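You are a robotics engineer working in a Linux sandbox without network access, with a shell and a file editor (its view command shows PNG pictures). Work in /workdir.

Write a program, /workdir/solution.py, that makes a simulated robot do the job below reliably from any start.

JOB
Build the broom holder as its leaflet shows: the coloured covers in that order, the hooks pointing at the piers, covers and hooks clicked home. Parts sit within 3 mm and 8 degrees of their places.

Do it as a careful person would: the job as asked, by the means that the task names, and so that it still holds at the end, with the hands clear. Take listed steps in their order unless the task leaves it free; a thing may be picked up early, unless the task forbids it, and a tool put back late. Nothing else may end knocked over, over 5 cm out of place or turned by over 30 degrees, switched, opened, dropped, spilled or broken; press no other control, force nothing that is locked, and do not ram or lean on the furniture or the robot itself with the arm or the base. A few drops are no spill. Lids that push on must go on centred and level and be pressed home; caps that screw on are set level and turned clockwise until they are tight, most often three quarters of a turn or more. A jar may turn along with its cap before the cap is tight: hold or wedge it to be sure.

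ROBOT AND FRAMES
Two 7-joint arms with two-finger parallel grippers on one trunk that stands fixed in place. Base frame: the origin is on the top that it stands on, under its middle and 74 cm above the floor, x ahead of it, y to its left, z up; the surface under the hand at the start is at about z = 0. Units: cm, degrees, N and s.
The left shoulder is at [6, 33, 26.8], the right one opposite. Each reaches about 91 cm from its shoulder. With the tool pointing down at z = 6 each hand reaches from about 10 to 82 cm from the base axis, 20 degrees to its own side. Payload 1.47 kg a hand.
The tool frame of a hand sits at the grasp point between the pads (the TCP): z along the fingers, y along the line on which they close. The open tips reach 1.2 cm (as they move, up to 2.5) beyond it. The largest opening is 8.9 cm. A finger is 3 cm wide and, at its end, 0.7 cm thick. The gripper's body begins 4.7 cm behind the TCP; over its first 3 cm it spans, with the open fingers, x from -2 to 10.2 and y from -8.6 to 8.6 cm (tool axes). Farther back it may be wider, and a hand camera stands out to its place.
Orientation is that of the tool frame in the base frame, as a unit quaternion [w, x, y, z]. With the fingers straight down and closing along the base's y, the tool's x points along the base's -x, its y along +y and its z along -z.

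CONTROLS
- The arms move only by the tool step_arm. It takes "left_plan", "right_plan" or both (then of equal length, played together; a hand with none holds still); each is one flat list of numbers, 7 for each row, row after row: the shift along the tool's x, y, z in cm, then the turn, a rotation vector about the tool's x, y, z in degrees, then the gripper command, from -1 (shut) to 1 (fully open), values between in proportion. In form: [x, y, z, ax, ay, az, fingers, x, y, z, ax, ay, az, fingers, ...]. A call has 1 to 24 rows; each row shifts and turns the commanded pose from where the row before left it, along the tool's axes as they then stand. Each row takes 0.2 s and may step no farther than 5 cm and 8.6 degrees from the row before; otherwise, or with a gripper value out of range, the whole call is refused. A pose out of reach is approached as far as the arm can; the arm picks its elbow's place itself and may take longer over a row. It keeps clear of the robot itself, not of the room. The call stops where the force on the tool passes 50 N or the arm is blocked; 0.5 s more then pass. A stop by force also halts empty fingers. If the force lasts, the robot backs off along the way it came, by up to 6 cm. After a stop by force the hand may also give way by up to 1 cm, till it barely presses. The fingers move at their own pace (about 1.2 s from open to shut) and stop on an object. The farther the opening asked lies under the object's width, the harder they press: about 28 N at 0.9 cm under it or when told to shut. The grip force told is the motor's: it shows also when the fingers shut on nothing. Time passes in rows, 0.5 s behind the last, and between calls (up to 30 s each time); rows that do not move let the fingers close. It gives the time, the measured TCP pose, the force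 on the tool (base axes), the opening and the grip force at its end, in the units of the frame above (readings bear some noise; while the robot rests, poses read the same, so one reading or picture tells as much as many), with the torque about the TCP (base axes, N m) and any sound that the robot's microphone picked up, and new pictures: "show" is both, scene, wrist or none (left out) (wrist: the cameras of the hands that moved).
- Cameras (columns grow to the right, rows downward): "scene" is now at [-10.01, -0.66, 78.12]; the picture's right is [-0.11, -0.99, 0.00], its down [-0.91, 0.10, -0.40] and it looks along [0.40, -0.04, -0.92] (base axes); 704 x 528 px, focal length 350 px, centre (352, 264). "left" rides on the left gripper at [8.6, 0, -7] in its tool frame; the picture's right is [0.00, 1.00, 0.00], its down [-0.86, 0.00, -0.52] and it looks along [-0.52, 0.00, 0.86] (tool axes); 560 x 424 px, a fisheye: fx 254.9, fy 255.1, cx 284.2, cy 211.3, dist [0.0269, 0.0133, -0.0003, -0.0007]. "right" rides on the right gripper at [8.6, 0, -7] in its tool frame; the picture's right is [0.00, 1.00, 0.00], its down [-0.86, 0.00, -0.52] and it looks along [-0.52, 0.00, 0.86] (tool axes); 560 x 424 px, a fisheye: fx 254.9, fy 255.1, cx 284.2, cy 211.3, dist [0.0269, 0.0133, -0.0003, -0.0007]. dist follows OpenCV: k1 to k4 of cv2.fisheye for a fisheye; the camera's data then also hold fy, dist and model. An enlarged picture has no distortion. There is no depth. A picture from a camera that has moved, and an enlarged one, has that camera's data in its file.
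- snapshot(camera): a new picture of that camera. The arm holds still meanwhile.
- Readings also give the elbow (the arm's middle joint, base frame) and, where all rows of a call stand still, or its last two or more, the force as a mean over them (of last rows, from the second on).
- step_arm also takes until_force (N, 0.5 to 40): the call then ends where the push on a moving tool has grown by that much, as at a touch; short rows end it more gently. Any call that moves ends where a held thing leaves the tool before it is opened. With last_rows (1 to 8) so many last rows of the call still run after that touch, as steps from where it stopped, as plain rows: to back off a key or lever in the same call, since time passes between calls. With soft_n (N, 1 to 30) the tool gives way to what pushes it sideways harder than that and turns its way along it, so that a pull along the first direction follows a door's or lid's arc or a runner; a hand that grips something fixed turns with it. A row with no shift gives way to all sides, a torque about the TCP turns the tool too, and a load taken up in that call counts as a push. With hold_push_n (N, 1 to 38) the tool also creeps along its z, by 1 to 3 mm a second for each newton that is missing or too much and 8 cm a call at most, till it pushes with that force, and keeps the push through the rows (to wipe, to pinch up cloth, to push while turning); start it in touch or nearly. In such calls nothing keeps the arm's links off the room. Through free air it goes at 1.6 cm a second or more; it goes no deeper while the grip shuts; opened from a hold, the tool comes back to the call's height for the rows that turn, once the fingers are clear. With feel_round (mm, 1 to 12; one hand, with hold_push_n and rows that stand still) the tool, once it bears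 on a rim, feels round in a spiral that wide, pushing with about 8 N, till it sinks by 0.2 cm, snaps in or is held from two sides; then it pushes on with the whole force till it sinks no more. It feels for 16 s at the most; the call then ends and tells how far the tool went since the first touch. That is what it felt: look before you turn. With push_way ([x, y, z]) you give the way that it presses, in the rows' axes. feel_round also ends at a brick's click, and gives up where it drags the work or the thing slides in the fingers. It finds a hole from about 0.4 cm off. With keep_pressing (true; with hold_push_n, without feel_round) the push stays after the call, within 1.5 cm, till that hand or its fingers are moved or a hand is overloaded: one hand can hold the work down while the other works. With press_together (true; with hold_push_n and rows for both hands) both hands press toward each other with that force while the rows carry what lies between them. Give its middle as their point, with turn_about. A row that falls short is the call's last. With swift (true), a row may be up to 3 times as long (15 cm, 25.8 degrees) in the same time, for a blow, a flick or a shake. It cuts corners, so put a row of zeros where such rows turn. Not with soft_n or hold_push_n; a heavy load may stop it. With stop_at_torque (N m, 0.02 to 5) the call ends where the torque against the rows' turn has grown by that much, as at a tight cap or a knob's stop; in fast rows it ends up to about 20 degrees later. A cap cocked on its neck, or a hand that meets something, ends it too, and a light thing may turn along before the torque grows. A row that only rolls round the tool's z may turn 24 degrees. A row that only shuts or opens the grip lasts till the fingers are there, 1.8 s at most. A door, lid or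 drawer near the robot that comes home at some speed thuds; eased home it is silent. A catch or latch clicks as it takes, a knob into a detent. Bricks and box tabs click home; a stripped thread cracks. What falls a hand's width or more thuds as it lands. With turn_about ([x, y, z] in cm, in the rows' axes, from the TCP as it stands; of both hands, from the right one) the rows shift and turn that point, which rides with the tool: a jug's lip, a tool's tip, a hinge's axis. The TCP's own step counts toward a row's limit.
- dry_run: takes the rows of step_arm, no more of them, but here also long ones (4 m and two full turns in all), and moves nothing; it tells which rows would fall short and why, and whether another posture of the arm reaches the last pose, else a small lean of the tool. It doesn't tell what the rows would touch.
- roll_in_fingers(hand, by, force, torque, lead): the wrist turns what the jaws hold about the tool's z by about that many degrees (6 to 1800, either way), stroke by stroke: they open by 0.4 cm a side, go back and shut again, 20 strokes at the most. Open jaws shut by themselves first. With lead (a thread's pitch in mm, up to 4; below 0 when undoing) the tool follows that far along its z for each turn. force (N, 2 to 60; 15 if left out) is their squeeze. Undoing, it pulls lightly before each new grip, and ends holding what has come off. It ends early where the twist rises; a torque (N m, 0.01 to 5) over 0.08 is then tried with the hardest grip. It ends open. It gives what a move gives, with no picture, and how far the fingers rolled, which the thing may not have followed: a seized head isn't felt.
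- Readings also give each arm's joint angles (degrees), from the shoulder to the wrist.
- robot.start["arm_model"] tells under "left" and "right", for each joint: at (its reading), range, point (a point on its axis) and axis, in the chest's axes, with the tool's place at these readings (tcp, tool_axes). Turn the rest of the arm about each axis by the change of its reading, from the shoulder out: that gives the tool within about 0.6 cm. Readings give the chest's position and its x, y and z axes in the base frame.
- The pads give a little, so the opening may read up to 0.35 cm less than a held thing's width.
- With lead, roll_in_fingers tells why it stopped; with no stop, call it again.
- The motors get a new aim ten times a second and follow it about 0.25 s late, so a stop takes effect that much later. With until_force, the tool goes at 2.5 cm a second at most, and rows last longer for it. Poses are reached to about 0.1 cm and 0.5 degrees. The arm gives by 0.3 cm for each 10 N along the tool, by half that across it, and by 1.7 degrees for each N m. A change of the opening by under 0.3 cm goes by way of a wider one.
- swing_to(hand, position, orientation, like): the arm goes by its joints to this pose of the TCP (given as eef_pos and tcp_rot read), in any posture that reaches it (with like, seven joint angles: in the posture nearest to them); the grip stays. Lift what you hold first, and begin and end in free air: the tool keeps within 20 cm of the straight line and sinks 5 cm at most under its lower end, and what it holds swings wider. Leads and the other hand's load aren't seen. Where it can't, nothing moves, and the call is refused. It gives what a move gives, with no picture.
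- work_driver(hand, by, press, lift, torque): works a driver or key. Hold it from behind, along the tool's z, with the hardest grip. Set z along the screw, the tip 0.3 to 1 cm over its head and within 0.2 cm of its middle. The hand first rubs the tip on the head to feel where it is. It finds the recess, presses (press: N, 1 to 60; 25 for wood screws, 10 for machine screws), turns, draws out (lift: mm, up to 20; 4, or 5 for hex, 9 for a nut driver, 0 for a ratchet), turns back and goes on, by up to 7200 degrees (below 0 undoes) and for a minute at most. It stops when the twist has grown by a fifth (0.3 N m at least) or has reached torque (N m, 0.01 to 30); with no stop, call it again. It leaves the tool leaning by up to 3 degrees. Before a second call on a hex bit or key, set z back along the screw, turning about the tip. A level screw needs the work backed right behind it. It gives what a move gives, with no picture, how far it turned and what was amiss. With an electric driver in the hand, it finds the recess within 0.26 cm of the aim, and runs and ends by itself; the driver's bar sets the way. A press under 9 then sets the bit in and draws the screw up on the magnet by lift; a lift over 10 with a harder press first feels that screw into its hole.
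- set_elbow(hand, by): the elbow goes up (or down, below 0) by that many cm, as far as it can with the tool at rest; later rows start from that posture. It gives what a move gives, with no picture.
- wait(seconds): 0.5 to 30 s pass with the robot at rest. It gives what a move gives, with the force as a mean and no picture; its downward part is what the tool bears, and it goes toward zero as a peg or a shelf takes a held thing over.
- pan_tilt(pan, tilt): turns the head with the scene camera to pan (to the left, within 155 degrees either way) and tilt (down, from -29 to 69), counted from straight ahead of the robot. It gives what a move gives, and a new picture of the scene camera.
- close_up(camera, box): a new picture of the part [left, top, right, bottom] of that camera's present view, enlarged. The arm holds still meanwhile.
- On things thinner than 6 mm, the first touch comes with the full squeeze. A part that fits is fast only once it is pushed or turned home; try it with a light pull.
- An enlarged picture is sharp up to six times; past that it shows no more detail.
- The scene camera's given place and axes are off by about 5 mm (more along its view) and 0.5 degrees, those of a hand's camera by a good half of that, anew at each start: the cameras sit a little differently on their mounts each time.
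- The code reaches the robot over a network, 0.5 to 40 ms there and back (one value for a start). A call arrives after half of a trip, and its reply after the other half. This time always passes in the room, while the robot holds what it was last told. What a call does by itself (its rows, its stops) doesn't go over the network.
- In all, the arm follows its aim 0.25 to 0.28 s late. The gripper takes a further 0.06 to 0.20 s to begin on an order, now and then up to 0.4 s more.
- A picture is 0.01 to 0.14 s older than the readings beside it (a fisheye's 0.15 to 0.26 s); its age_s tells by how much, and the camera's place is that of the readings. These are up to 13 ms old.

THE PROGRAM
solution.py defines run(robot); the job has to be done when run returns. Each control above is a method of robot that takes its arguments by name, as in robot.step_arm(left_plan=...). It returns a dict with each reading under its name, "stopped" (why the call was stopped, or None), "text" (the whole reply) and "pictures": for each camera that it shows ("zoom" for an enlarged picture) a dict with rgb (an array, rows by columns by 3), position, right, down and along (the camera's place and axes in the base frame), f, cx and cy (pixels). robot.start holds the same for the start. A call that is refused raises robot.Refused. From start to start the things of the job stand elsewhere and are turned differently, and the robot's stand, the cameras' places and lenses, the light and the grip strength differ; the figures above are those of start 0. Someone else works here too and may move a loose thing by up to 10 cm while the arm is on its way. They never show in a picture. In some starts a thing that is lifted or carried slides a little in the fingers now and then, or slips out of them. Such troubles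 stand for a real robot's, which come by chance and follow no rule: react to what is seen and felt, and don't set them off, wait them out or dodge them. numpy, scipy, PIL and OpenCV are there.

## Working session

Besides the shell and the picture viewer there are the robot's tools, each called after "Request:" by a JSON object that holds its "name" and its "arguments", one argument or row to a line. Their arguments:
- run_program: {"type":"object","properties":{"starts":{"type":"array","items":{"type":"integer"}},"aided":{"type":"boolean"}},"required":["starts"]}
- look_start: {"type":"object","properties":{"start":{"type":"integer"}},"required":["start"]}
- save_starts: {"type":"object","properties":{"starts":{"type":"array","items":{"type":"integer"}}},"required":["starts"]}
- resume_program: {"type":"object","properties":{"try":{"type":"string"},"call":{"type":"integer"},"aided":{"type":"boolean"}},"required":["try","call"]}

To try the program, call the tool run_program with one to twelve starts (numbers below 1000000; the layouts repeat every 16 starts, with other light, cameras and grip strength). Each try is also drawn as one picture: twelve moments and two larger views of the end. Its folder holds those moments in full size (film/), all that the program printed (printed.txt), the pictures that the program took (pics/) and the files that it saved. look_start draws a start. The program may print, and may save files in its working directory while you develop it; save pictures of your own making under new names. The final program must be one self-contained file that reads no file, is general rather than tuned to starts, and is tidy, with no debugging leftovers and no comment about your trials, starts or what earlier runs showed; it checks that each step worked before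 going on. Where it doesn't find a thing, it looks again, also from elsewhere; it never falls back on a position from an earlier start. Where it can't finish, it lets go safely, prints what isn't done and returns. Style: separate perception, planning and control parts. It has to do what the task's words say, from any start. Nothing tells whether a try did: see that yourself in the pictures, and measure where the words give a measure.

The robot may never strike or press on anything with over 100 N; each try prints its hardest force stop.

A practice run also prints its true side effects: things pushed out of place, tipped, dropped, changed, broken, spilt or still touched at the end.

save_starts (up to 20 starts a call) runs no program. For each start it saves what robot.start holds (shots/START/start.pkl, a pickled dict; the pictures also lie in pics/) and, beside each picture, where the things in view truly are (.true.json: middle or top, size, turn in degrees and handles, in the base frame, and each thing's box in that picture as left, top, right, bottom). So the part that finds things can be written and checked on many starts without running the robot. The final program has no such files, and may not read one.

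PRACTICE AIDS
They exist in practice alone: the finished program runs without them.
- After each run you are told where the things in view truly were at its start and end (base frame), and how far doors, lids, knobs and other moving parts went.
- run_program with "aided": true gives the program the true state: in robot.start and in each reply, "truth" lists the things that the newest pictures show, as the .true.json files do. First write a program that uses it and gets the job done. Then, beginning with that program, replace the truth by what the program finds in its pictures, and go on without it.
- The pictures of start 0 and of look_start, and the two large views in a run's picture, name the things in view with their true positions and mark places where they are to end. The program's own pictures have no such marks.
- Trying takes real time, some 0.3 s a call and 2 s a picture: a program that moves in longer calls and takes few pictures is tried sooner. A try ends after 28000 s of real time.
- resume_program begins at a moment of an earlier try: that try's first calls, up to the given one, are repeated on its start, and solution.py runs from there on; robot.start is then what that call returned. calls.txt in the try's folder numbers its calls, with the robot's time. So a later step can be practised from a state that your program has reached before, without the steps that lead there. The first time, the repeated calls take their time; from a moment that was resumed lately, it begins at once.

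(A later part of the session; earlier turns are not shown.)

```bash
cd /workdir && cat src/d_search.py
```

```text
# --------------------------------------------------------------------------
# Perception 2: colours, and finding things in a top view made of many pictures
# --------------------------------------------------------------------------

def ramp(value, zero, one):
    return np.clip((value - zero) / (one - zero), 0, 1)


def log_colours(view):
    """Log brightness, redness and blueness of every pixel."""
    red, green, blue = np.log(view.image + 4).transpose(2, 0, 1)
    return np.dstack([green, red - green, blue - green])


def open_pixels(view, solids=()):
    """Which pixels show neither the hand nor one of these solids."""
    coarse = np.mgrid[2:view.size[1]:4, 2:view.size[0]:4][::-1].transpose(1, 2, 0)
    pixels = coarse.reshape(-1, 2).astype(float)
    shut = view.hidden(view.screens + list(solids), pixels) | ~view.inside(pixels)
    shut = ndimage.binary_dilation(shut.reshape(coarse.shape[:2]), iterations=2)
    return cv2.resize((~shut).astype(np.float32), tuple(view.size), interpolation=cv2.INTER_NEAREST)


def learn_table_hue(views):
    """Set each camera's table hue from wide views, which mostly show the table."""
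    for source in {view.source for view in views}:
        hues = [log_colours(view)[open_pixels(view) > 0][::7, 1:] for view in views if view.source is source]
        hues = np.vstack(hues)
        source.table_hue = np.median(hues, 0)
        for radius in (0.1, 0.05, 0.05):
            source.table_hue = np.median(hues[np.linalg.norm(hues - source.table_hue, axis=1) < radius], 0)


class Tints:
    """A picture's colours relative to the table's, and how much (0 to 1) each pixel looks like a material."""

    TRAY_LIGHT, TRAY_HUE = -0.3, np.array([-0.18, 0.27])

    def __init__(self, view, screens=()):
        self.view, self.open = view, open_pixels(view, screens)
        colours = log_colours(view)
        hue = colours[..., 1:] - view.source.table_hue
        light = colours[..., 0]
        table, tray = ((np.linalg.norm(hue - h, axis=-1) < 0.06) & (self.open > 0) for h in (0, self.TRAY_HUE))
        levels = np.concatenate([light[table], light[tray] - self.TRAY_LIGHT, [np.median(light)]])
        self.light = (light - np.percentile(levels, 60)).astype(np.float32)
        self.red, self.blue = hue.astype(np.float32).transpose(2, 0, 1)

    def of(self, material):
        light, red, blue = self.light, self.red, self.blue
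        cool, grey = blue - red, np.hypot(red + 0.06, blue - 0.14)
        factors = {
            'tray': lambda: (ramp(cool, 0.24, 0.36), ramp(cool, 0.85, 0.7), ramp(blue, 0.05, 0.15)),
            'white': lambda: (ramp(light + 2 * blue, 0.15, 0.35), ramp(cool, 0.3, 0.2), ramp(light, -0.3, -0.1)),
            'wood': lambda: (ramp(red, 0.15, 0.3), ramp(blue, -0.05, -0.15), ramp(red + blue, -0.4, -0.2)),
            'black': lambda: (ramp(light + 4 * np.clip(grey, 0.02, 0.11), 0.02, -0.22), ramp(grey, 0.24, 0.14)),
            'red': lambda: (ramp(red, 0.3, 0.55), ramp(red + blue, 0.3, 0.5)),
            'yellow': lambda: (ramp(blue, -0.25, -0.45), ramp(red, -0.15, 0), ramp(red + blue, -0.1, -0.3)),
            'green': lambda: (ramp(red, -0.2, -0.4), ramp(blue, 0.1, 0)),
            'blue': lambda: (ramp(blue, 0.36, 0.48), ramp(light, -1.2, -0.9))}
        return functools.reduce(np.multiply, factors[material]())


class TopView:
    """The table from above, put together from many views."""

    STEP = 0.25
    CORNER, SIZE = np.array([-4.0, -74.0]), (304, 592)

    def __init__(self, views, screens):
        self.views = views
        self.tints = [Tints(view, screens) for view in views]
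        self.cells = self.CORNER + self.STEP * np.moveaxis(np.indices(self.SIZE), 0, -1)

    def layers(self, z, *materials):
        """How much each cell at this height looks like each material; 0 where too few views show it."""
        points = np.dstack([self.cells, np.full(self.SIZE, z)]).astype(np.float32)
        total, weights = np.zeros((len(materials), *self.SIZE), np.float32), np.zeros(self.SIZE, np.float32)
        for tints in self.tints:
            pixels, ray = tints.view.project(points), points - tints.view.camera[:3, 3]
            steep = (ray[..., 2] ** 2 / (ray ** 2).sum(-1)) ** 2
            weight = lookup(tints.open, pixels) * tints.view.inside(pixels) * steep
            total += [weight * lookup(tints.of(material), pixels) for material in materials]
            weights += weight
        return total / np.maximum(weights, 0.25)

    def footprint(self, solids, margin=0.0):
        """The cells under these solids, or within a margin of them."""
        mask = np.zeros(self.SIZE, np.uint8)
        for solid in solids:
            corners = np.round((solid.corners[:, :2] - self.CORNER) / self.STEP).astype(np.int32)
            cv2.fillConvexPoly(mask, cv2.convexHull(corners[:, ::-1].copy()), 1)
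        return cv2.distanceTransform(1 - mask, cv2.DIST_L2, 3) * self.STEP <= margin

    def peaks(self, score, least, apart, most):
        """The cells of the highest scores, some cm apart."""
        score, found = score.copy(), []
        while len(found) < most and score.max() > least:
            found.append(np.unravel_index(score.argmax(), score.shape))
            score[np.linalg.norm(self.cells - self.cells[found[-1]], axis=-1) < apart] = -np.inf
        return found

    def rectangles(self, layer, half, border, yaws, most, least=0.3):
        """Level poses at which a rectangle is filled by the layer and the border round it is not."""
        reach = int(np.hypot(*np.add(half, border)) / self.STEP) + 1
        grid = self.STEP * np.moveaxis(np.mgrid[-reach:reach + 1, -reach:reach + 1], 0, -1)
        scores = []
        for yaw in yaws:
            out = (np.abs(grid @ turn(Z, yaw)[:2, :2]) - half).max(-1)
            inner, outer = out < 0, (out >= 0) & (out < border)
            scores.append(cv2.filter2D(layer, -1, inner / inner.sum() - outer / outer.sum()))
        best = np.argmax(scores, 0)
        return [shift(*self.cells[cell], 0) @ turn(Z, yaws[best[cell]])
                for cell in self.peaks(np.max(scores, 0), least, 1.6 * min(half), most)]


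def level_doubt(sideways, upward, yaw):
    return [sideways, sideways, upward, 0.02, 0.02, yaw]


def best_fit(views, shape, guesses, doubt, reaches, others=()):
    """The best of the fits from some guesses: its pose (None without guesses) and its share of edges seen."""
    fits = [fit_shape(views, shape, guess, doubt, reaches, others) for guess in guesses]
    return max(fits, key=lambda fit: fit[1], default=(None, 0.0))


def both_ways(poses):
    return [T @ turn(Z, angle) for T in poses for angle in (0, 180)]


def find_leaflet(top):
    strips = top.rectangles(top.layers(1.5, 'white')[0], (2.0, 21.0), 2.0, np.arange(-24, 25, 2), 3, 0.15)
    guesses = [T @ shift(-2.5, 0, 0) for T in strips]
    return best_fit(top.views, LEAFLET, guesses, level_doubt(3, 0.05, 5), (2.0, 1.0, 0.5, 0.3))[0]


def align_rail(views, T, radius, others=()):
    """The rail's pose near T, set by its outline and by its holes, and the share of the holes' edges seen."""
    doubt = level_doubt(1, 0.03, 3)
    T = fit_shape(views, RAIL, T, doubt, (0.6 * radius, 0.4), others)[0]
    T = fit_shape(views, RAIL, slid(views, RAIL_HOLES, T, radius, others), doubt, (0.4, 0.2, 0.1), others)[0]
    return T, fit_shape(views, RAIL_HOLES, T, doubt, (0.2,), others)[1]


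def find_rail(top):
    """The rail's pose; each view has its own vote on which way round it lies."""
    white, wood = top.layers(2.5, 'white', 'wood')
    guesses = top.rectangles(np.maximum(white, wood), (19.5, 4.8), 1.5, np.arange(0, 180, 3), 1)
    votes = [sum(align_rail([view], T, 2.0)[1] for view in top.views) for T in both_ways(guesses)]
    return align_rail(top.views, both_ways(guesses)[np.argmax(votes)], 2.0)[0] if guesses else None


def find_trays(top):
    """The poses of the axles' tray and of the hooks' tray, or None."""
    guesses = top.rectangles(top.layers(1.2, 'tray')[0], TRAY_HALF, 1.5, np.arange(0, 180, 3), 2)
    if len(guesses) < 2:
        return None
    fits = [[best_fit(top.views, shape, both_ways([guess]), level_doubt(1, 0.05, 3), (0.8, 0.5, 0.3, 0.2))
             for guess in guesses] for shape in (AXLE_TRAY, HOOK_TRAY)]
    k = int(fits[1][1][1] + fits[0][0][1] < fits[1][0][1] + fits[0][1][1])
    return fits[0][k][0], fits[1][1 - k][0]


def read_leaflet(views, leaflet):
    """The covers' colours from left to right in the leaflet's plan view, or None."""
    step = 0.1
    cells = np.mgrid[27:41.5:step, 1.5:8:step, :1][..., 0].transpose(1, 2, 0)
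    points = carry(leaflet @ SHEET, cells)
    total, weights = np.zeros((len(COLOURS), *cells.shape[:2])), np.zeros(cells.shape[:2])
    for view in views:
        tints, pixels = Tints(view), view.project(points)
        weight = lookup(tints.open, pixels) * view.inside(pixels) * view.scale(points.mean((0, 1))) ** 4
        total += [weight * lookup(tints.of(colour), pixels) for colour in COLOURS]
        weights += weight
    maps = ndimage.gaussian_filter(total / np.maximum(weights, 1), (0, 0.3 / step, 0.3 / step))
    spots = np.array([cells[np.unravel_index(layer.argmax(), layer.shape)][:2] for layer in maps])
    order = np.argsort(spots[:, 0])
    in_a_row = np.ptp(spots[:, 1]) < 1.0 and np.diff(spots[order, 0]).min() > 1.2
    return [COLOURS[k] for k in order] if in_a_row and maps.max((1, 2)).min() > 0.25 else None


def find_cloths(top, free):
    """Flat hulls round the coloured patches that are too large to be covers."""
    coloured = (top.layers(1.0, 'yellow', 'green', 'red').max(0) > 0.5) & free
    labels, count = ndimage.label(ndimage.binary_opening(coloured, iterations=2))
    patches = [top.cells[labels == k + 1] for k in range(count)]
    return [Solid([[*cell, z] for cell in patch[ConvexHull(patch).vertices] for z in (0, 2.5)])
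            for patch in patches if len(patch) * top.STEP ** 2 > 50]


def find_dark_spots(top, free, most):
    """Points at which something small and black may be, the likeliest first."""
    heights = np.array([0.9, 1.6, 2.6, 3.6])
    layers = np.array([ndimage.gaussian_filter(top.layers(z, 'black')[0], 0.45 / top.STEP) for z in heights])
    score = (layers.max(0) + layers.mean(0)) / 2 * free
    return [np.append(top.cells[cell], np.average(heights, weights=layers[:, cell[0], cell[1]] ** 2))
            for cell in top.peaks(score, 0.15, 2.6, most)]


class Volume:
    """How much the space round a point looks like a material from all views at once."""

    STEP, SIZE = 0.15, np.array([64, 64, 64])

    def __init__(self, views, material, point, others):
        self.corner = np.append(point[:2] - self.STEP * self.SIZE[:2] / 2, max(point[2] - 5, -0.3))
        self.points = self.corner + self.STEP * np.moveaxis(np.indices(self.SIZE), 0, -1)
        flat = self.points.reshape(self.SIZE[0], -1, 3)
        total, weights = np.zeros((2, *flat.shape[:2]))
        for view in views:
            tints, pixels = Tints(view), view.project(flat)
            weight = lookup(tints.open, pixels) * view.inside(pixels)
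            total += weight * np.log(0.15 + 0.85 * lookup(cv2.blur(tints.of(material), (3, 3)), pixels))
            weights += weight
        values = np.exp(total / np.maximum(weights, 1)) * (weights > 1.5)
        self.values = values.reshape(self.SIZE).astype(np.float32)
        self.put(others, 0.45)

    def put(self, solids, value):
        self.values[Obstacles(solids).clearance(self.points, 0.1, table=False) < 0] = value

    def fill(self, axes, places, points):
        """The mean value at some points, for each of the axes (3 x 3) with each of its places."""
        world = (points @ axes.transpose(0, 2, 1))[:, None] + (places - self.corner)[..., None, :]
        i, j, k = np.moveaxis(np.clip(np.rint(world / self.STEP).astype(np.int32), 0, self.SIZE - 1), -1, 0)
        return self.values[i, j, k].mean(-1)

    def poses(self, kind, most):
        """Some distinct poses in which a part fills the volume best, with how well they do."""
        core, body = core_and_body(kind.shape)
        lattice, values = self.points[8:-8:2, 8:-8:2, ::2].reshape(-1, 3), self.values[8:-8:2, 8:-8:2, ::2].ravel()
        places = lattice[np.argsort(-values)[:min(400, max((values > 0.6).sum(), 20))]]
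        axes = distinct_turns(kind)
        coarse = np.vstack([self.fill(some, places[None], body[::len(body) // 32]) for some in np.array_split(axes, 12)])
        random, found = np.random.default_rng(0), []
        for k in np.argsort(-coarse.max(1))[:30]:
            R, place = axes[k], places[coarse[k].argmax()]
            for scale in (1, 1, 0.7, 0.5, 0.35, 0.25):
                spread = scale * random.normal(size=(80, 6)) * (np.arange(80) > 0)[:, None]
                Rs, moved = Rotation.from_rotvec(0.12 * spread[:, 3:]).as_matrix() @ R, place + 0.13 * spread[:, :3]
                fills = self.fill(Rs, moved[:, None], body)[:, 0]
                R, place = Rs[fills.argmax()], moved[fills.argmax()]
            found.append((fills.max(), frame(*R.T, place) @ shift(*-core)))
        best = []
        for fill, T in sorted(found, key=lambda item: -item[0]):
            if len(best) < most and all(not alike(kind, T, other, 0.5, 20) for _, other in best):
                best.append((fill, T))
        return best


def misfit(kind, A, B):
    """How far apart the middles of two poses of a part are, and by what angle they differ at the least."""
    traces = np.einsum('sij,ij->s', A[:3, :3] @ kind.symmetries[:, :3, :3], B[:3, :3])
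    angle = np.degrees(np.arccos(np.clip((traces.max() - 1) / 2, -1, 1)))
    if len(kind.symmetries) > 4:
        angle = np.degrees(np.arccos(min(abs(A[:3, 2] @ B[:3, 2]), 1)))
    return np.linalg.norm(carry(A, kind.shape.middle) - carry(B, kind.shape.middle)), angle


def alike(kind, A, B, distance, angle):
    return (np.array(misfit(kind, A, B)) < (distance, angle)).all()


@functools.lru_cache(maxsize=None)
def core_and_body(shape):
    """A point deep in the shape, and points just under its surface, counted from that point."""
    points = [p + 0.1 * unit(solid.corners.mean(0) - p) for solid in shape.solids for p in [skin(solid, 0.5)]]
    core = shape.middle * Z
    return core, np.vstack(points) - core


@functools.lru_cache(maxsize=None)
def distinct_turns(kind):
    """Turns that come within about 15 degrees of every way in which the part can lie."""
    tips = [turn(Z, yaw) @ turn(X, tilt) for tilt in range(0, 181, 18)
            for yaw in np.arange(0, 360, 360 / max(round(20 * np.sin(np.radians(tilt))), 1))
            if tilt <= 90 or len(kind.symmetries) == 1]
    spins = range(0, 720 // max(len(kind.symmetries), 2), 20)
    return np.array([(tip @ turn(Z, spin))[:3, :3] for tip in tips for spin in spins])


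FREE_DOUBT = [0.5, 0.5, 0.5, 12, 12, 12]


def find_parts(views, kind, material, point, others, most=1):
    """The poses of parts that lie in any way near a point, from views of it from several sides."""
    volume, found, shape = Volume(views, material, point, others), [], kind.shape
    core, body = core_and_body(shape)

    def judged(guess):
        T, share = fit_shape(views, shape, guess, FREE_DOUBT, (0.3, 0.2, 0.1, 0.06), others)
        sunk = max(0, -carry(T, shape.corners)[:, 2].min() - 0.15)
        return share + 0.5 * volume.fill(T[None, :3, :3], carry(T, core)[None, None], body)[0, 0] - sunk, T

    while len(found) < most:
        fits = [judged(T) for fill, T in volume.poses(kind, 5) if fill > 0.55]
        merit, T = max(fits, key=lambda fit: fit[0], default=(0, None))
        if merit > 0.65 and len(kind.symmetries) == 1:
            rolls = [turn(Z, angle) for angle in (-90, -55, -25, 25, 55, 90, 180)]
            fits += [judged(T @ roll) for roll in rolls]
            merit, T = max(fits, key=lambda fit: fit[0])
        find_parts.log.append((round(merit,2),[round(float(m),2) for m,U in sorted(fits,key=lambda x:-x[0]) if not alike(kind,T,U,0.3,8)][:1]))
        if merit < 0.93:
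            break
        found.append(T)
        others = others + placed(shape.solids, T)
        volume.put([Solid(carry(T, shape.middle + 1.15 * (shape.corners - shape.middle)))], 0)
    return found
find_parts.log=[]
```

```bash
cd /workdir && cat src/e_world.py src/f_arms.py
```

```text
# --------------------------------------------------------------------------
# Perception 3: what is known of the table
# --------------------------------------------------------------------------

@dataclass(eq=False)
class Part:
    """A loose part and its pose, or a fitted one and its pose in the rail's frame."""

    kind: Kind
    pose: np.ndarray
    colour: str = ''

    @property
    def middle(self):
        return carry(self.pose, self.kind.shape.middle)

    @property
    def solids(self):
        return placed(self.kind.shape.solids, self.pose)


class World:
    """The poses of everything on the table."""

    def __init__(self, fixtures):
        self.fixtures = fixtures
        self.leaflet = self.rail = None
        self.trays, self.cloths, self.loose, self.fitted, self.spots = [], [], [], [], []

    def tall_things(self):
        if self.leaflet is None:
            return self.fixtures + [Solid([[x, y, z] for x, z in ((42, 0), (57, 26), (90, 26), (90, 0)) for y in (-90, 90)])]
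        return self.fixtures + placed(LEAFLET.solids + [WALL], self.leaflet)

    def on_rail(self, without=None):
        return placed([solid for part in self.fitted if part is not without for solid in part.solids], self.rail)

    def solids(self, without=None):
        """Everything hard whose shape is known."""
        solids = self.tall_things() + placed(RAIL.solids, self.rail) + self.on_rail(without)
        for shape, T in zip((AXLE_TRAY, HOOK_TRAY), self.trays):
            solids += placed(shape.solids, T)
        return solids + [solid for part in self.loose if part is not without for solid in part.solids]

    def near(self, point, radius, without=None):
        """The solids that come within a radius of a point."""
        return [solid for solid in self.solids(without) if solid.clearance(point) < radius]

    def floor(self, point):
        """The height of the tray's floor or of the table under a point."""
        return TRAY_FLOOR * any((np.abs(carry(inverse(T), point)[:2]) < TRAY_HALF).all() for T in self.trays)

    def open_table(self, top):
        """The cells of a top view on which loose parts may be."""
        return ~top.footprint(self.tall_things() + placed(RAIL.solids, self.rail))

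    def take_stock(self, top):
        """Find the parts that stand as they are laid out, the cloths, and the dark spots that may be hooks."""
        free = self.open_table(top)
        self.cloths = find_cloths(top, free)
        self.loose = [Part(AXLES, self.trays[0] @ shift(RACK_X, y, TRAY_FLOOR)) for y in RACK_AXLE_YS]
        for colour, layer in zip(COLOURS, top.layers(1.2, *COLOURS)):
            guesses = top.rectangles(layer * free, (2.4, 1.9), 1.0, np.arange(0, 180, 10), 4, 0.2)
            self.add_level(top.views, COVERS, guesses, 1, colour)
        self.add_level(top.views, ROLLERS, [shift(*spot[:2], 0) for spot in find_dark_spots(top, free, 16)], 4)
        known = [solid for part in self.loose for solid in part.solids]
        self.spots = find_dark_spots(top, free & ~top.footprint(known, 1.2), 14)

    def add_level(self, views, kind, guesses, most, colour=''):
        fits = []
        for guess in guesses:
            guess = slid(views, kind.shape, shift(0, 0, self.floor(guess[:3, 3])) @ guess, 1.0)
            fits.append(fit_shape(views, kind.shape, guess, level_doubt(1, 0.1, 8), (0.5, 0.3, 0.2)))
        for T, share in sorted(fits, key=lambda fit: -fit[1])[:most]:
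            if share > 0.48 and all(gap(T, part.pose)[0] > 1 for part in self.loose):
                self.loose.append(Part(kind, T, colour))


# --------------------------------------------------------------------------
# Planning 1: arm postures and collision-free routes
# --------------------------------------------------------------------------

class Obstacles:
    """The table top and some solids on it."""

    def __init__(self, solids):
        self.solids = list(solids)
        self.boxes = [(solid.corners.min(0), solid.corners.max(0)) for solid in self.solids]

    def clearance(self, points, most, table=True):
        """The free distance round each point, told up to the given most."""
        flat = points.reshape(-1, 3)
        free = np.minimum(flat[:, 2], most) if table else np.full(len(flat), float(most))
        lowest, highest = flat.min(0) - most, flat.max(0) + most
        for solid, (low, high) in zip(self.solids, self.boxes):
            if (low < highest).all() and (high > lowest).all():
                near = np.flatnonzero(((flat > low - most) & (flat < high + most)).all(1))
                if len(near):
                    free[near] = np.minimum(free[near], solid.clearance(flat[near]))
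        return free.reshape(points.shape[:-1])

    def least(self, poses, points, most, table=True):
        """For each pose, the least clearance of these points that ride on it."""
        world = points @ poses[:, :3, :3].transpose(0, 2, 1) + poses[:, None, :3, 3]
        return self.clearance(world, most, table).min(1)


class Arm:
    """Kinematics of one arm, worked for many postures at once."""

    LEVER = 25.0
    WRIST_RADIUS = 4.6

    def __init__(self, start, name):
        model, chest = start['arm_model'][name], frame(*start['chest axes'], start['chest position'])
        self.rest, self.limits = np.array(model['at']), np.array(model['range'])
        self.points = carry(chest, model['point'])
        self.axes = unit(np.array(model['axis']) @ chest[:3, :3].T)
        self.tool = chest @ frame(*model['tool_axes'], model['tcp'])
        self.foot = self.points[0] * [1, 1, 0]
        x, y, _ = self.foot
        self.column = [drum(6.5, 0, 1.4, x, y, corners=16), drum(4.9, 0, 32, x, y, corners=16)]
        self.seeds = np.array([[swivel, -20, -swivel, 120, twist, bend, roll] for roll in (-120, 0, 120)
                               for swivel, twist, bend in ((0, 0, 75), (35, 70, 75), (-35, -70, 75), (0, 150, -40))], float)

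    def forward(self, postures):
        """Each joint's point and axis, and the tool's pose."""
        n = len(postures)
        R, t = np.tile(np.eye(3), (n, 1, 1)), np.zeros((n, 3))
        points, axes = np.empty((n, 7, 3)), np.empty((n, 7, 3))
        angles = np.radians(postures - self.rest)[:, :, None, None]
        for i, (point, axis) in enumerate(zip(self.points, self.axes)):
            points[:, i], axes[:, i] = R @ point + t, R @ axis
            K = np.cross(np.eye(3), axis)
            R = R @ (np.eye(3) + np.sin(angles[:, i]) * K + (1 - np.cos(angles[:, i])) * (K @ K))
            t = points[:, i] - R @ point
        moved = np.tile(np.eye(4), (n, 1, 1))
        moved[:, :3, :3], moved[:, :3, 3] = R, t
        return points, axes, moved @ self.tool

    def solve(self, poses, postures, steps=14, tidy=0.0):
        """Postures near the given ones that reach the poses, and whether they do.

        With tidy, the spare freedom is used to straighten the elbow and to leave the joints' ends.
        """
        q = np.array(postures, float)
        low, high = self.limits[:, 0] + 3, self.limits[:, 1] - 3
        for step in range(steps):
            points, axes, tools = self.forward(q)
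            spin = poses[..., :3, :3] @ tools[:, :3, :3].transpose(0, 2, 1)
            sine = 0.5 * (spin - spin.transpose(0, 2, 1))[:, [2, 0, 1], [1, 2, 0]]
            angle = np.arctan2(np.linalg.norm(sine, axis=1), 0.5 * (np.trace(spin, axis1=1, axis2=2) - 1))
            error = np.hstack([poses[..., :3, 3] - tools[:, :3, 3], self.LEVER * angle[:, None] * unit(sine + 1e-12)])
            J = np.concatenate([np.cross(axes, tools[:, None, :3, 3] - points), self.LEVER * axes], 2)
            back = J @ np.linalg.inv(J.transpose(0, 2, 1) @ J + 1.5 * np.eye(6))
            change = np.degrees(back @ error[..., None])
            if tidy and step < steps - 6:
                wish = -tidy * q * [0, 0, 1, 0, 0.3, 0, 0] + np.clip(q, low + 18, high - 18) - q
                change += wish[..., None] - back @ (J.transpose(0, 2, 1) @ wish[..., None])
            change = change[..., 0]
            q = np.clip(q + change / np.maximum(1, np.abs(change).max(1, keepdims=True) / 30), low, high)
        return q, np.linalg.norm(error, axis=1) < 0.08

    def link_centres(self, postures):
        """Centres of spheres that cover the elbow, the forearm and the wrist, and the tool's pose."""
        points, axes, tools = self.forward(postures)
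        elbow, wrist = points[:, 3], points[:, 4]
        forearm = axes[:, 4] * np.sign(((elbow - wrist) * axes[:, 4]).sum(1))[:, None]
        behind = [tools[:, :3, 3] - back * tools[:, :3, 2] for back in (17.0, 21.0, 25.0)]
        centres = [elbow] + [wrist + t * forearm for t in (32, 24, 16, 8, 0)] + behind
        return np.stack(centres, 1), tools

    def link_clearance(self, postures, obstacles, most=4.0):
        centres, _ = self.link_centres(postures)
        return obstacles.clearance(centres, most + self.WRIST_RADIUS).min(1) - self.WRIST_RADIUS

    def strain(self, postures):
        """How awkward each posture is."""
        slack = np.minimum(postures - self.limits[:, 0], self.limits[:, 1] - postures)
        near_end = (np.maximum(0, 1 - slack / 18) ** 2).sum(1)
        stretched = np.maximum(0, 1 - (postures[:, 3] - self.limits[3, 0]) / 40)
        return np.abs(postures) @ [0.002, 0, 0.01, 0, 0.004, 0, 0.001] + 2 * near_end + stretched

    def reach(self, paths, now, obstacles):
        """For each list of tool poses: the best postures that follow it (or None), and their cost."""
        paths = np.array(paths)
        seeds = np.tile(np.vstack([now, self.seeds]), (len(paths), 1, 1))
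        wrists = paths[:, 0, :3, 3] - 25 * paths[:, 0, :3, 2] - self.foot
        seeds[:, 1:, 0] += np.sign(self.axes[0, 2]) * heading(wrists.T)[:, None]
        owner = np.repeat(np.arange(len(paths)), seeds.shape[1])
        q, good = self.solve(paths[owner, 0], seeds.reshape(-1, 7), steps=30, tidy=0.3)
        owner, postures = owner[good], q[good][:, None]
        for k in range(1, paths.shape[1]):
            if len(owner):
                q, good = self.solve(paths[owner, k], postures[:, -1], steps=10)
                good &= np.abs(q - postures[:, -1]).max(1) < 45
                owner, postures = owner[good], np.concatenate([postures, q[:, None]], 1)[good]
        best, costs = [None] * len(paths), np.full(len(paths), np.inf)
        if len(owner):
            flat = postures.reshape(-1, 7)
            free = self.link_clearance(flat, obstacles).reshape(len(owner), -1).min(1)
            cost = self.strain(flat).reshape(len(owner), -1).max(1) + 0.5 * (4 - free)
            cost += 0.002 * np.abs(postures[:, -1] - now).max(1) + np.where(free < 1.0, np.inf, 0)
            for k in np.argsort(-cost):
                if np.isfinite(cost[k]):
                    best[owner[k]], costs[owner[k]] = postures[k], cost[k]
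        return best, costs

    def clearance(self, postures, obstacles, riders, most=4.0):
        """The least clearance of the links and of the points that ride on the tool."""
        tools = self.forward(postures)[2]
        return np.minimum(self.link_clearance(postures, obstacles, most), obstacles.least(tools, riders, most))

    def clear_between(self, a, b, obstacles, riders):
        """Whether the joints may go straight from a to b: with 1.5 cm to spare, or nearly as much as at the ends."""
        share = np.linspace(0, 1, int(np.abs(b - a).max() / 3) + 6)[:, None]
        postures = a + share * (b - a)
        free = self.clearance(postures, obstacles, riders)
        tcp = self.forward(postures)[2][:, :3, 3]
        need = [free[end] - 0.3 + 0.15 * np.linalg.norm(tcp - tcp[end], axis=1) for end in (0, -1)]
        return (free >= np.minimum(1.5, np.minimum(*need))).all()

    def above(self, posture):
        """Postures like this one with the tool drawn up into free air."""
        tool = self.forward(posture[None])[2][0]
        outward = (tool[:3, 3] - self.foot) * [1, 1, 0]
        radius = np.linalg.norm(outward)
        moves = [unit(outward) * (np.clip(radius, 26, far) - radius) + Z * max(height - tool[2, 3], 3)
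                 for height, far in ((19, 58), (27, 42))]
        q, good = self.solve(np.array([shift(*move) @ tool for move in moves]), [posture] * len(moves))
        return list(q[good])

    def routes(self, a, b, obstacles, riders):
        """Lists of postures that lead from a to b clear of the obstacles, the simplest first."""
        known = {}

        def clear(p, q):
            key = (p.tobytes(), q.tobytes())
            if key not in known:
                known[key] = self.clear_between(p, q, obstacles, riders)
            return known[key]

        if clear(a, b):
            yield [b]
        ups, downs = ([[]] + [[q] for q in self.above(end)] for end in (a, b))
        hubs = [[]] + [[np.array([j1, -25, 0, 125, 0, 80, (a[6] + b[6]) / 2])] for j1 in ((a[0] + b[0]) / 2, 0, -45)]
        for hub, up, down in itertools.product(hubs, ups, downs):
            way = [a] + up + hub + down + [b]
            if len(way) > 2 and all(clear(p, q) for p, q in zip(way, way[1:])):
                yield way[1:]

    def legs(self, a, b):
        """The way from a to b, cut into legs on which the tool keeps near a straight line."""
        tcp = self.forward(np.array([a, (a + b) / 2, b]))[2][:, :3, 3]
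        bow = tcp[1] - (tcp[0] + tcp[2]) / 2
        if np.linalg.norm(bow) < 12 and tcp[1, 2] > min(tcp[0, 2], tcp[2, 2]) - 3:
            return [b]
        return self.legs(a, (a + b) / 2) + self.legs((a + b) / 2, b)
```

```bash
cd /workdir && cat src/g_grasps.py src/h_control.py src/i_job.py
```

```text
# --------------------------------------------------------------------------
# Planning 2: where to look from, how to grip, and where to put things down
# --------------------------------------------------------------------------

CRUISE = 9.8  # the hands and their loads travel above this height
CLUTTER = block((-30, 90), (-120, 120), (0, 7.3))


def facing_down(camera_heading, lean=0.0):
    """The tool's axes with the camera on that side of it; a lean tips the camera's side up."""
    return turn(Z, camera_heading) @ turn(Y, -lean) @ turn(X, 180)


def camera_at(hand, point, axes):
    """The tool pose with these axes that puts the camera at a point."""
    return shift(*(point - (axes @ hand.camera.mount)[:3, 3])) @ axes


def airspace(world):
    return Obstacles(world.tall_things() + [CLUTTER])


def in_reach(hand, paths, costs, world, batch=8):
    """Yield (cost, path, postures) for those paths of tool poses that the arm can follow, cheap ones first."""
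    order = [k for k in np.argsort(costs) if np.isfinite(costs[k])]
    tall, ready = Obstacles(world.tall_things() + [CLUTTER.at(shift(0, 0, -5))]), []
    for first in range(0, len(order), batch):
        chosen = order[first:first + batch]
        for k, postures, strain in zip(chosen, *hand.arm.reach([paths[k] for k in chosen], hand.posture, tall)):
            if postures is not None:
                heapq.heappush(ready, (costs[k] + strain, k, postures))
        while ready and (first + batch >= len(order) or ready[0][0] < costs[order[first + batch]] + 0.7):
            cost, k, postures = heapq.heappop(ready)
            yield cost, paths[k], postures


def look_poses(hand, world, point, distance, taken, without=None):
    """Yield tool poses and postures that show a point from another side than the views taken."""
    axes = np.array([facing_down(h, lean) for lean in (-15, 0, 15, 30, 45, 60) for h in range(0, 360, 15)])
    sight = (axes @ hand.camera.mount)[:, :3, :3] @ unit(np.array([0, -0.12, 1]))
    poses = np.array([camera_at(hand, point - distance * ray, T) for ray, T in zip(sight, axes)])
    slant = np.degrees(np.arccos(-sight[:, 2]))
    costs = ((slant - 33) / 30) ** 2 + 0.004 * np.array([gap(T, hand.tool)[1] for T in poses])
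    for view in taken:
        apart = np.degrees(np.arccos(np.clip(sight @ unit(point - view.camera[:3, 3]), -1, 1)))
        costs += 4 * np.maximum(0, 1 - apart / 60) ** 2
    costs += 0.5 * sum(solid.meets(point, -sight, distance) for solid in world.solids(without))
    for solid, aside in itertools.product(world.tall_things(), ring(2.0, 0, corners=4)):
        costs += 1.0 * solid.meets(point + aside, -sight, distance)
    costs[airspace(world).least(poses, hand.riders(), 3.0) < 2.0] = np.inf
    for _, (pose,), (posture,) in in_reach(hand, poses[:, None], costs, world):
        yield pose, posture


def thickness(solids, xs, zs):
    """For a grid in x and z, the least and the greatest y of the solids (nan where there is none)."""
    cells = np.stack(np.meshgrid(xs, [0.0], zs, [1.0], indexing='ij'), -1)[:, 0, :, 0]
    low, high = np.full((2, len(xs), len(zs)), np.nan)
    for solid in solids:
        slope = np.where(np.abs(solid.planes[:, 1]) < 1e-6, 1e-6, solid.planes[:, 1])
        y = -(cells @ solid.planes.T) / slope
        first, last = y[..., slope < 0].max(-1), y[..., slope > 0].min(-1)
        low = np.fmin(low, np.where(first < last, first, np.nan))
        high = np.fmax(high, np.where(first < last, last, np.nan))
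    return low, high


@dataclass(eq=False)
class Grip:
    """The tool's pose in a part's frame, the width held, and how poor the hold is."""

    pose: np.ndarray
    width: float
    cost: float


def grips_along(shape, axes):
    """All grips with the tool in these axes, the firmest first."""
    solids = placed(shape.solids, inverse(axes))
    corners = carry(inverse(axes), shape.corners)
    (x0, _, z0), (x1, _, z1) = corners.min(0), corners.max(0)
    xs, zs = np.arange(x0 + 0.03, x1, 0.08), np.arange(z0 + 0.03, z1, 0.08)
    low, high = thickness(solids, xs, zs)
    x, z = np.meshgrid(xs, zs, indexing='ij')
    sides = np.arange(-2.7, 2.8, 0.3) + carry(inverse(axes), shape.middle)[0]
    grips = []
    for side, tip in itertools.product(sides, np.arange(z0 + 0.4, min(z0 + 3.0, z1 + 0.9), 0.13)):
        beyond = np.where(np.isnan(low), np.inf, np.maximum(np.abs(x - side) - 1.5, z - tip))
        if (beyond < -0.1).sum() < 12:
            continue
        left, right = low[beyond < 0.15].min(), high[beyond < 0.15].max()
        pinched = (beyond < -0.1) & (low < left + 0.04) & (high > right - 0.04)
        if pinched.sum() < 12 or right - left < 0.6:
            continue
        across, along, width = x[pinched], z[pinched], round(right - left, 1)
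        cost = (0.25 / np.hypot(across.std(), along.std()) + 0.06 / (along.std() + 0.02)
                + 0.2 * abs(across.mean() - side) + 0.15 * max(0, tip - z0 - 2.1) + 0.02 * width)
        grips.append(Grip(axes @ shift(side, (left + right) / 2, tip - finger_tip(width)), width, cost))
    return sorted(grips, key=lambda grip: grip.cost)


@functools.lru_cache(maxsize=None)
def grip_families(kind):
    """Lists of grips, one list for each way in which the tool may stand to the part."""
    angles = range(-90, 90, 15) if len(kind.symmetries) > 1 else range(-180, 180, 15)
    families = []
    for closing, angle in itertools.product(kind.pinches, angles):
        along = X if closing[2] else -Z
        families.append(grips_along(kind.shape, frame(np.cross(closing, along), closing, along, (0, 0, 0)) @ turn(Y, angle)))
    return [family for family in families if family]


def tilt_of(poses):
    return np.degrees(np.arccos(np.clip(-poses[..., 2, 2], -1, 1)))


class Site:
    """A place to fetch a part from or to bring it to: the part's possible poses there, and what is round it."""

    SLACK = 0.8  # the least by which the fingers open wider than the part

    def __init__(self, world, part, poses, costs=0.0, steepest=64.0, fussiness=0.5):
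        self.world, self.shape, self.poses = world, part.kind.shape, np.array(poses)
        self.costs, self.steepest, self.fussiness = costs + np.zeros(len(poses)), steepest, fussiness
        self.obstacles, self.cloths = Obstacles(world.solids(part)), Obstacles(world.cloths)
        self.tall = Obstacles(world.tall_things())

    def leaning(self, grip):
        """For each of the part's poses, what the tool's tilt costs with this grip."""
        tools = self.poses @ grip
        level = np.abs(tools[:, 2, 1]) < 0.7
        return np.where(level & (tilt_of(tools) <= self.steepest), self.costs + self.fussiness * (tilt_of(tools) / 45) ** 2, np.inf)

    def crowding(self, grip, width):
        """For each of the part's poses, what tilt and lack of room for the fingers cost with this grip."""
        costs, tools = self.leaning(grip), self.poses @ grip
        wide, shut = finger_points(round(width + self.SLACK, 1)), finger_points(width)
        for points in (wide[::9], np.vstack([wide, shut])):
            open_ = np.flatnonzero(np.isfinite(costs))
            if len(open_):
                costs[open_[self.obstacles.least(tools[open_], points, 0.2) < 0.1]] = np.inf
        open_ = np.flatnonzero(np.isfinite(costs))
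        if len(open_):
            costs[open_] += 1.2 * (0.6 - self.obstacles.least(shift(0, 0, 0.5) @ tools[open_], wide, 0.6))
            costs[open_] += 0.4 * (self.cloths.least(tools[open_], wide, 0.2, table=False) < 0)
        return costs

    def path(self, pose, grip, width):
        """The tool's poses: drawn back from the part, at it, and with the part lifted clear."""
        tool = pose @ grip
        tips = carry(tool, finger_points(width))[:, 2].min()
        lowest = min(tips, carry(pose, self.shape.corners)[:, 2].min())
        back = max((CRUISE - tips) / -tool[2, 2], 4.0)
        return np.array([tool @ shift(0, 0, -back), tool, shift(0, 0, CRUISE - lowest) @ tool])

    def ways(self, hand, grip, width):
        """Yield (cost, path, postures) for the ways in which a hand can visit the site with this grip."""
        costs = self.crowding(grip, width)
        paths = [self.path(pose, grip, width) if np.isfinite(cost) else None for pose, cost in zip(self.poses, costs)]
        wide = finger_points(round(width + self.SLACK, 1))
        for k in np.flatnonzero(np.isfinite(costs)):
            back, at, up = paths[k]
            swept = np.array([nudge(at, share * difference(end, at)) for end in (back, up) for share in (0, 0.08, 0.2, 0.4, 0.7, 1)])
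            body = self.obstacles.least(swept, PALM_POINTS, 2.0).min()
            free = self.tall.least(swept, np.vstack([wide[::4], PALM_POINTS]), 4.0, table=False).min()
            if body < 0.5 or free < 1.0 or self.obstacles.least(swept, wide, 0.2).min() < 0.08:
                costs[k] = np.inf
            costs[k] += 0.3 * (2 - body) + 0.3 * (4 - free) + 0.002 * gap(at, hand.tool)[1]
        yield from in_reach(hand, paths, costs, self.world)

    def opening(self, tool, width):
        """How wide the fingers may open there."""
        options = [round(width + slack, 1) for slack in (1.8, 1.3, self.SLACK)]
        free = [self.obstacles.least((shift(0, 0, 0.4) @ tool)[None], finger_points(wide), 0.35)[0] for wide in options]
        return options[np.argmax(np.array(free) >= free[-1] - 0.02)]


def best_grip(family, source, target):
    """The grip of a family that suits both sites best, and its cost."""
    best, least = None, np.inf
    floor = source.leaning(family[0].pose).min() + target.leaning(family[0].pose).min()
    for grip in family:
        if grip.cost + floor > least - 0.03:
            break
        cost = grip.cost + source.crowding(grip.pose, grip.width).min()
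        if cost < least:
            cost += target.crowding(grip.pose, grip.width).min()
        if cost < least:
            best, least = grip, cost
    return best, least


def plan_picks(hands, kind, source, target):
    """Yield (hand, grip, path, postures) for picks after which the same hand can visit the target, best first.

    The first of the hands is preferred.
    """
    queue, count = [], itertools.count()
    for family in grip_families(kind):
        bound = family[0].cost + source.leaning(family[0].pose).min() + target.leaning(family[0].pose).min()
        if np.isfinite(bound):
            heapq.heappush(queue, (bound, next(count), 'family', family))
    while queue:
        _, _, stage, item = heapq.heappop(queue)
        if stage == 'family':
            grip, cost = best_grip(item, source, target)
            for rank, hand in enumerate(hands if grip else ()):
                heapq.heappush(queue, (cost + 0.8 * rank, next(count), 'grip', (hand, grip, 0.8 * rank)))
        elif stage == 'grip':
            hand, grip, extra = item
            picks = list(itertools.islice(source.ways(hand, grip.pose, grip.width), 2))
            for placing, _, _ in itertools.islice(target.ways(hand, grip.pose, grip.width), 1 if picks else 0):
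                for picking, path, postures in picks:
                    cost = grip.cost + picking + placing + extra - 1.5
                    heapq.heappush(queue, (cost, next(count), 'pick', (hand, grip, path, postures)))
        else:
            yield item


def free_spots(world, hands, most=3):
    """Points on the table with room round them and in easy reach, the best first."""
    cells = np.mgrid[14:50:2.0, -56:57:2.0, 0.2:1].reshape(3, -1).T
    solids = world.solids() + world.cloths + [drum(2.5, 0, 4, *spot[:2], corners=8) for spot in world.spots]
    room = Obstacles(solids).clearance(cells, 10.0, table=False)
    radius = np.array([np.linalg.norm(cells - hand.arm.foot, axis=1) for hand in hands])
    costs = 0.1 * np.abs(radius - 40).min(0) + 0.02 * np.abs(cells[:, 1]) - 0.5 * room + np.where(room < 4, np.inf, 0)
    spots = []
    while len(spots) < most and np.isfinite(costs.min()):
        spots.append(cells[costs.argmin()] * [1, 1, 0])
        costs[np.linalg.norm(cells - spots[-1], axis=1) < 8] = np.inf
    return spots


def resting_site(world, hands, part):
    """The site of all the poses in which a part may be put down on the free table."""
    poses, costs = [], []
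    for (rank, spot), (rest, cost) in itertools.product(enumerate(free_spots(world, hands, 2)), part.kind.rests):
        corners = carry(rest, part.kind.shape.corners)
        lying = shift(*-carry(rest, part.kind.shape.middle)[:2], -corners[:, 2].min()) @ rest
        for yaw, symmetry in itertools.product(range(0, 360, 30), part.kind.symmetries[::max(len(part.kind.symmetries) // 4, 1)]):
            poses.append(shift(*spot) @ turn(Z, yaw) @ lying @ symmetry)
            costs.append(cost + 0.3 * rank)
    return Site(world, part, poses, np.array(costs))


# --------------------------------------------------------------------------
# Control: the two hands
# --------------------------------------------------------------------------

class Setback(Exception):
    """A step did not work out; the robot is at rest and may try again."""


class Link:
    """The connection to the robot: keeps the newest readings and the sounds heard."""

    def __init__(self, robot):
        self.robot, self.readings, self.sounds = robot, dict(robot.start), []

    def call(self, control, **arguments):
        reply = getattr(self.robot, control)(**arguments)
        self.readings.update(reply)
        self.sounds += [line for line in reply['text'].lower().splitlines() if line.startswith('heard')]
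        return reply

    def heard(self, word, since):
        return any(word in sound for sound in self.sounds[since:])


class Hand:
    """One arm with its gripper and camera."""

    FULL_WIDTH = 8.9

    def __init__(self, link, name):
        self.link, self.name = link, name
        start = link.robot.start
        self.arm = Arm(start, name)
        self.side = np.sign(self.arm.foot[1])
        picture = start['pictures'].get(name) or link.call('snapshot', camera=name)['pictures'][name]
        self.offset = np.zeros(3)
        self.camera = HandCamera(picture, self.tool)
        self.aim, self.opening, self.load = self.tool, self.FULL_WIDTH, None
        self.at_rest = True

    def reading(self, what):
        return self.link.readings[f'{self.name}_{what}']

    @property
    def tool(self):
        w, x, y, z = self.reading('tcp_rot')
        return frame(*Rotation.from_quat([x, y, z, w]).as_matrix().T, self.reading('eef_pos') + self.offset)

    @property
    def posture(self):
        return np.array(self.reading('joint angles'), float)

    @property
    def width(self):
        return round(float(np.clip(self.reading('grip_width'), 0, self.FULL_WIDTH)), 1)

    def riders(self):
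        """Points on everything that moves with the tool."""
        return np.vstack([finger_points(self.width), PALM_POINTS] + ([] if self.load is None else [self.load]))

    def rest(self):
        if not self.at_rest:
            self.link.call('wait', seconds=0.8)
            self.at_rest = True

    def play(self, steps, **options):
        """Run rows (shift and turn in tool axes); tells why they were stopped, if so."""
        command = 2 * self.opening / self.FULL_WIDTH - 1
        plan = [float(value) for step in steps for value in (*step, command)]
        self.at_rest = False
        return self.link.call('step_arm', **{f'{self.name}_plan': plan}, **options)['stopped']

    def set_opening(self, width):
        self.opening = float(np.clip(width, 0, self.FULL_WIDTH))
        self.play([np.zeros(6)])

    def glide(self, goal, pace=2.0, **options):
        """Move straight to a pose at this pace (cm a row); tells why it stopped short, if so."""
        start, (distance, angle) = self.aim, gap(goal, self.aim)
        count = int(np.ceil(max(distance / pace, angle / 6, 1)))
        move, steps = difference(goal, start), []
        for k in range(count):
            axes = nudge(start, move * k / count)[:3, :3]
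            steps.append(np.concatenate([move[:3] @ axes, move[3:] @ axes]) / count)
        for first in range(0, count, 24):
            stopped = self.play(steps[first:first + 24], **options)
            if stopped:
                share = (self.tool[:3, 3] - start[:3, 3]) @ move[:3] / max(distance, 1e-3) ** 2
                self.aim = nudge(start, move * share)
                return stopped
        self.aim = goal
        return None

    def can_glide(self, goals):
        """Whether the robot itself finds straight moves through these poses in reach."""
        plan, here = [], self.aim
        for goal in goals:
            move = difference(goal, here)
            plan += [*move[:3] @ here[:3, :3], *move[3:] @ here[:3, :3], 2 * self.opening / self.FULL_WIDTH - 1]
            here = goal
        reply = self.link.robot.dry_run(**{f'{self.name}_plan': [float(value) for value in plan]})
        return 'fall short' not in reply['text']

    def swing(self, goal, posture=None):
        """Go by the joints, which is the most exact way; tells whether the hand got there."""
        x, y, z, w = Rotation.from_matrix(goal[:3, :3]).as_quat()
        like = self.posture if posture is None else posture
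        try:
            reply = self.link.call('swing_to', hand=self.name, position=(goal[:3, 3] - self.offset).tolist(),
                                   orientation=[float(w), float(x), float(y), float(z)], like=like.tolist())
        except self.link.robot.Refused:
            return False
        self.at_rest = False
        arrived = not reply['stopped'] and gap(self.tool, goal)[0] < 1.0
        self.aim = goal if arrived else self.tool
        return arrived

    def travel(self, goal, posture, obstacles):
        """Go to a pose in a posture, round the obstacles; tells whether the hand got there."""
        start = self.posture
        for route in itertools.islice(self.arm.routes(start, posture, obstacles, self.riders()), 3):
            way = [leg for a, b in zip([start] + route, route) for leg in self.arm.legs(a, b)]
            poses = list(self.arm.forward(np.array(way))[2][:-1]) + [goal]
            if all(self.swing(pose, leg) for pose, leg in zip(poses, way)):
                return True
            if np.abs(self.posture - start).max() > 2:
                return False
        return False

    def view(self, point=None, radius=None):
        """A whole picture, or an enlarged one of this radius round a point."""
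        self.rest()
        if point is None:
            picture = self.link.call('snapshot', camera=self.name)['pictures'][self.name]
        else:
            local = carry(inverse(self.tool @ self.camera.mount), point)
            half = np.clip(self.camera.lens.f[0] * np.arctan(radius / np.linalg.norm(local)), 47, 170)
            middle = np.clip(self.camera.lens.project(local), half, self.camera.size - half)
            box = np.concatenate([middle - half, middle + half]).tolist()
            picture = self.link.call('close_up', camera=self.name, box=box)['pictures']['zoom']
        return View(picture, self.tool, self.camera, placed(finger_solids(self.width) + PALM[:1], self.tool))


# --------------------------------------------------------------------------
# The job
# --------------------------------------------------------------------------

class Job:
    """The steps of the leaflet, with the looking and checking that they need."""

    # Camera place, heading and lean of the left hand's wide views; the right hand's are their mirror image.
    SURVEY = ((22, 47, 32, 140, 13), (38, 52, 33, 60, 13), (42, 32, 33, 0, 13),
              (42, 8, 35, -15, 25), (22, 24, 32, -140, 13), (22, 3, 33, -160, 13))

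    def __init__(self, robot):
        self.link = Link(robot)
        self.hands = [Hand(self.link, name) for name in ('left', 'right')]
        self.world = World(HEAD_STAND + [solid for hand in self.hands for solid in hand.arm.column])
        self.busy = list(self.hands)
        self.colours = None

    # ---- getting about

    def rise(self, hand):
        """Lift the hand straight up to its travelling height."""
        lowest = carry(hand.tool, hand.riders())[:, 2].min()
        if lowest < CRUISE - 1.5:
            hand.glide(shift(0, 0, CRUISE - lowest) @ hand.aim)

    def go(self, hand, goal, posture=None):
        """Bring a hand to a pose in free air, with the other hand out of its way; tells whether it got there."""
        for other in [other for other in self.busy if other is not hand]:
            self.park(other)
        self.busy = [hand]
        return self.fly(hand, goal, posture)

    def fly(self, hand, goal, posture=None):
        self.rise(hand)
        if posture is None:
            posture = next((q for _, _, (q,) in in_reach(hand, [[goal]], [0.0], self.world)), None)
        return posture is not None and hand.travel(goal, posture, airspace(self.world))

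    def park(self, hand):
        for x, y in ((14, 72), (22, 68), (30, 62)):
            if self.fly(hand, shift(x, hand.side * y, 30) @ facing_down(hand.side * 80)):
                break
        self.busy = [other for other in self.busy if other is not hand]

    def look(self, hand, point, radius, count, distance=20.0, taken=(), without=None):
        """Enlarged views of a point from several sides."""
        views = []
        for _ in range(count):
            for pose, posture in itertools.islice(look_poses(hand, self.world, point, distance, [*taken, *views], without), 6):
                if self.go(hand, pose, posture):
                    views.append(hand.view(point, radius))
                    break
        return views

    def nearest_first(self, point):
        """The hands, with the one first that is better placed for a point."""
        return sorted(self.hands, key=lambda hand: np.linalg.norm(point - hand.arm.foot) - 25 * (hand in self.busy))

    # ---- finding things

    def wide_views(self, hand, aside=(0, 0, 0)):
        views = []
        for x, y, z, camera_heading, lean in self.SURVEY:
            place = np.array([x, hand.side * y, z]) + aside
            if self.go(hand, camera_at(hand, place, facing_down(hand.side * camera_heading, lean))):
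                views.append(hand.view())
        return views

    def calibrate(self, hand, views):
        """Fit the hand's camera to the rail, and shift the hand's readings so that they agree with the world."""
        world = self.world
        close = []
        for x in (0, -8, 8, -8, 8):
            close += self.look(hand, carry(world.rail, (x, 0, PLATE_Z)), 14, 1, 26.0, close[-2:])
        views = views + close
        rail, share = calibrate(views, RAIL, world.rail, [align_rail([view], world.rail, 2.0)[0] for view in views])
        if share < 0.6:
            raise Setback('the rail does not match its pictures')
        change = world.rail[:3, 3] - rail[:3, 3] if hand is self.hands[1] else -Z * rail[2, 3]
        change = change if np.linalg.norm(change) < 0.6 else -Z * rail[2, 3]
        hand.offset, hand.aim, world.rail = hand.offset + change, shift(*change) @ hand.aim, shift(*change) @ rail
        for view in views:
            view.tool = shift(*change) @ view.tool
        return views

    def survey(self, aside=(0, 0, 0)):
        """Look over the whole table."""
        world, views = self.world, []
        for hand in self.hands:
            wide = self.wide_views(hand, aside)
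            learn_table_hue(wide)
            if hand is self.hands[0]:
                top = TopView(wide, world.fixtures)
                world.leaflet, world.rail = find_leaflet(top), find_rail(top)
                if world.leaflet is None or world.rail is None:
                    raise Setback('the rail or the leaflet was not seen')
            self.calibrate(hand, wide)
            views += wide
        world.leaflet = fit_shape(views, LEAFLET, world.leaflet, level_doubt(1, 0.05, 2), (0.8, 0.4, 0.2))[0]
        top = TopView(views, world.tall_things())
        self.colours, world.trays = read_leaflet(views, world.leaflet), find_trays(top)
        if not self.colours or not world.trays:
            raise Setback('the trays or the order of the covers were not seen')
        world.take_stock(top)

    def begin(self):
        for hand in self.hands:
            x, y, z = hand.tool[:3, 3]
            hand.glide(shift(min(38 - x, 0), 0, max(29 - z, 0)) @ hand.aim, 4.0)
```

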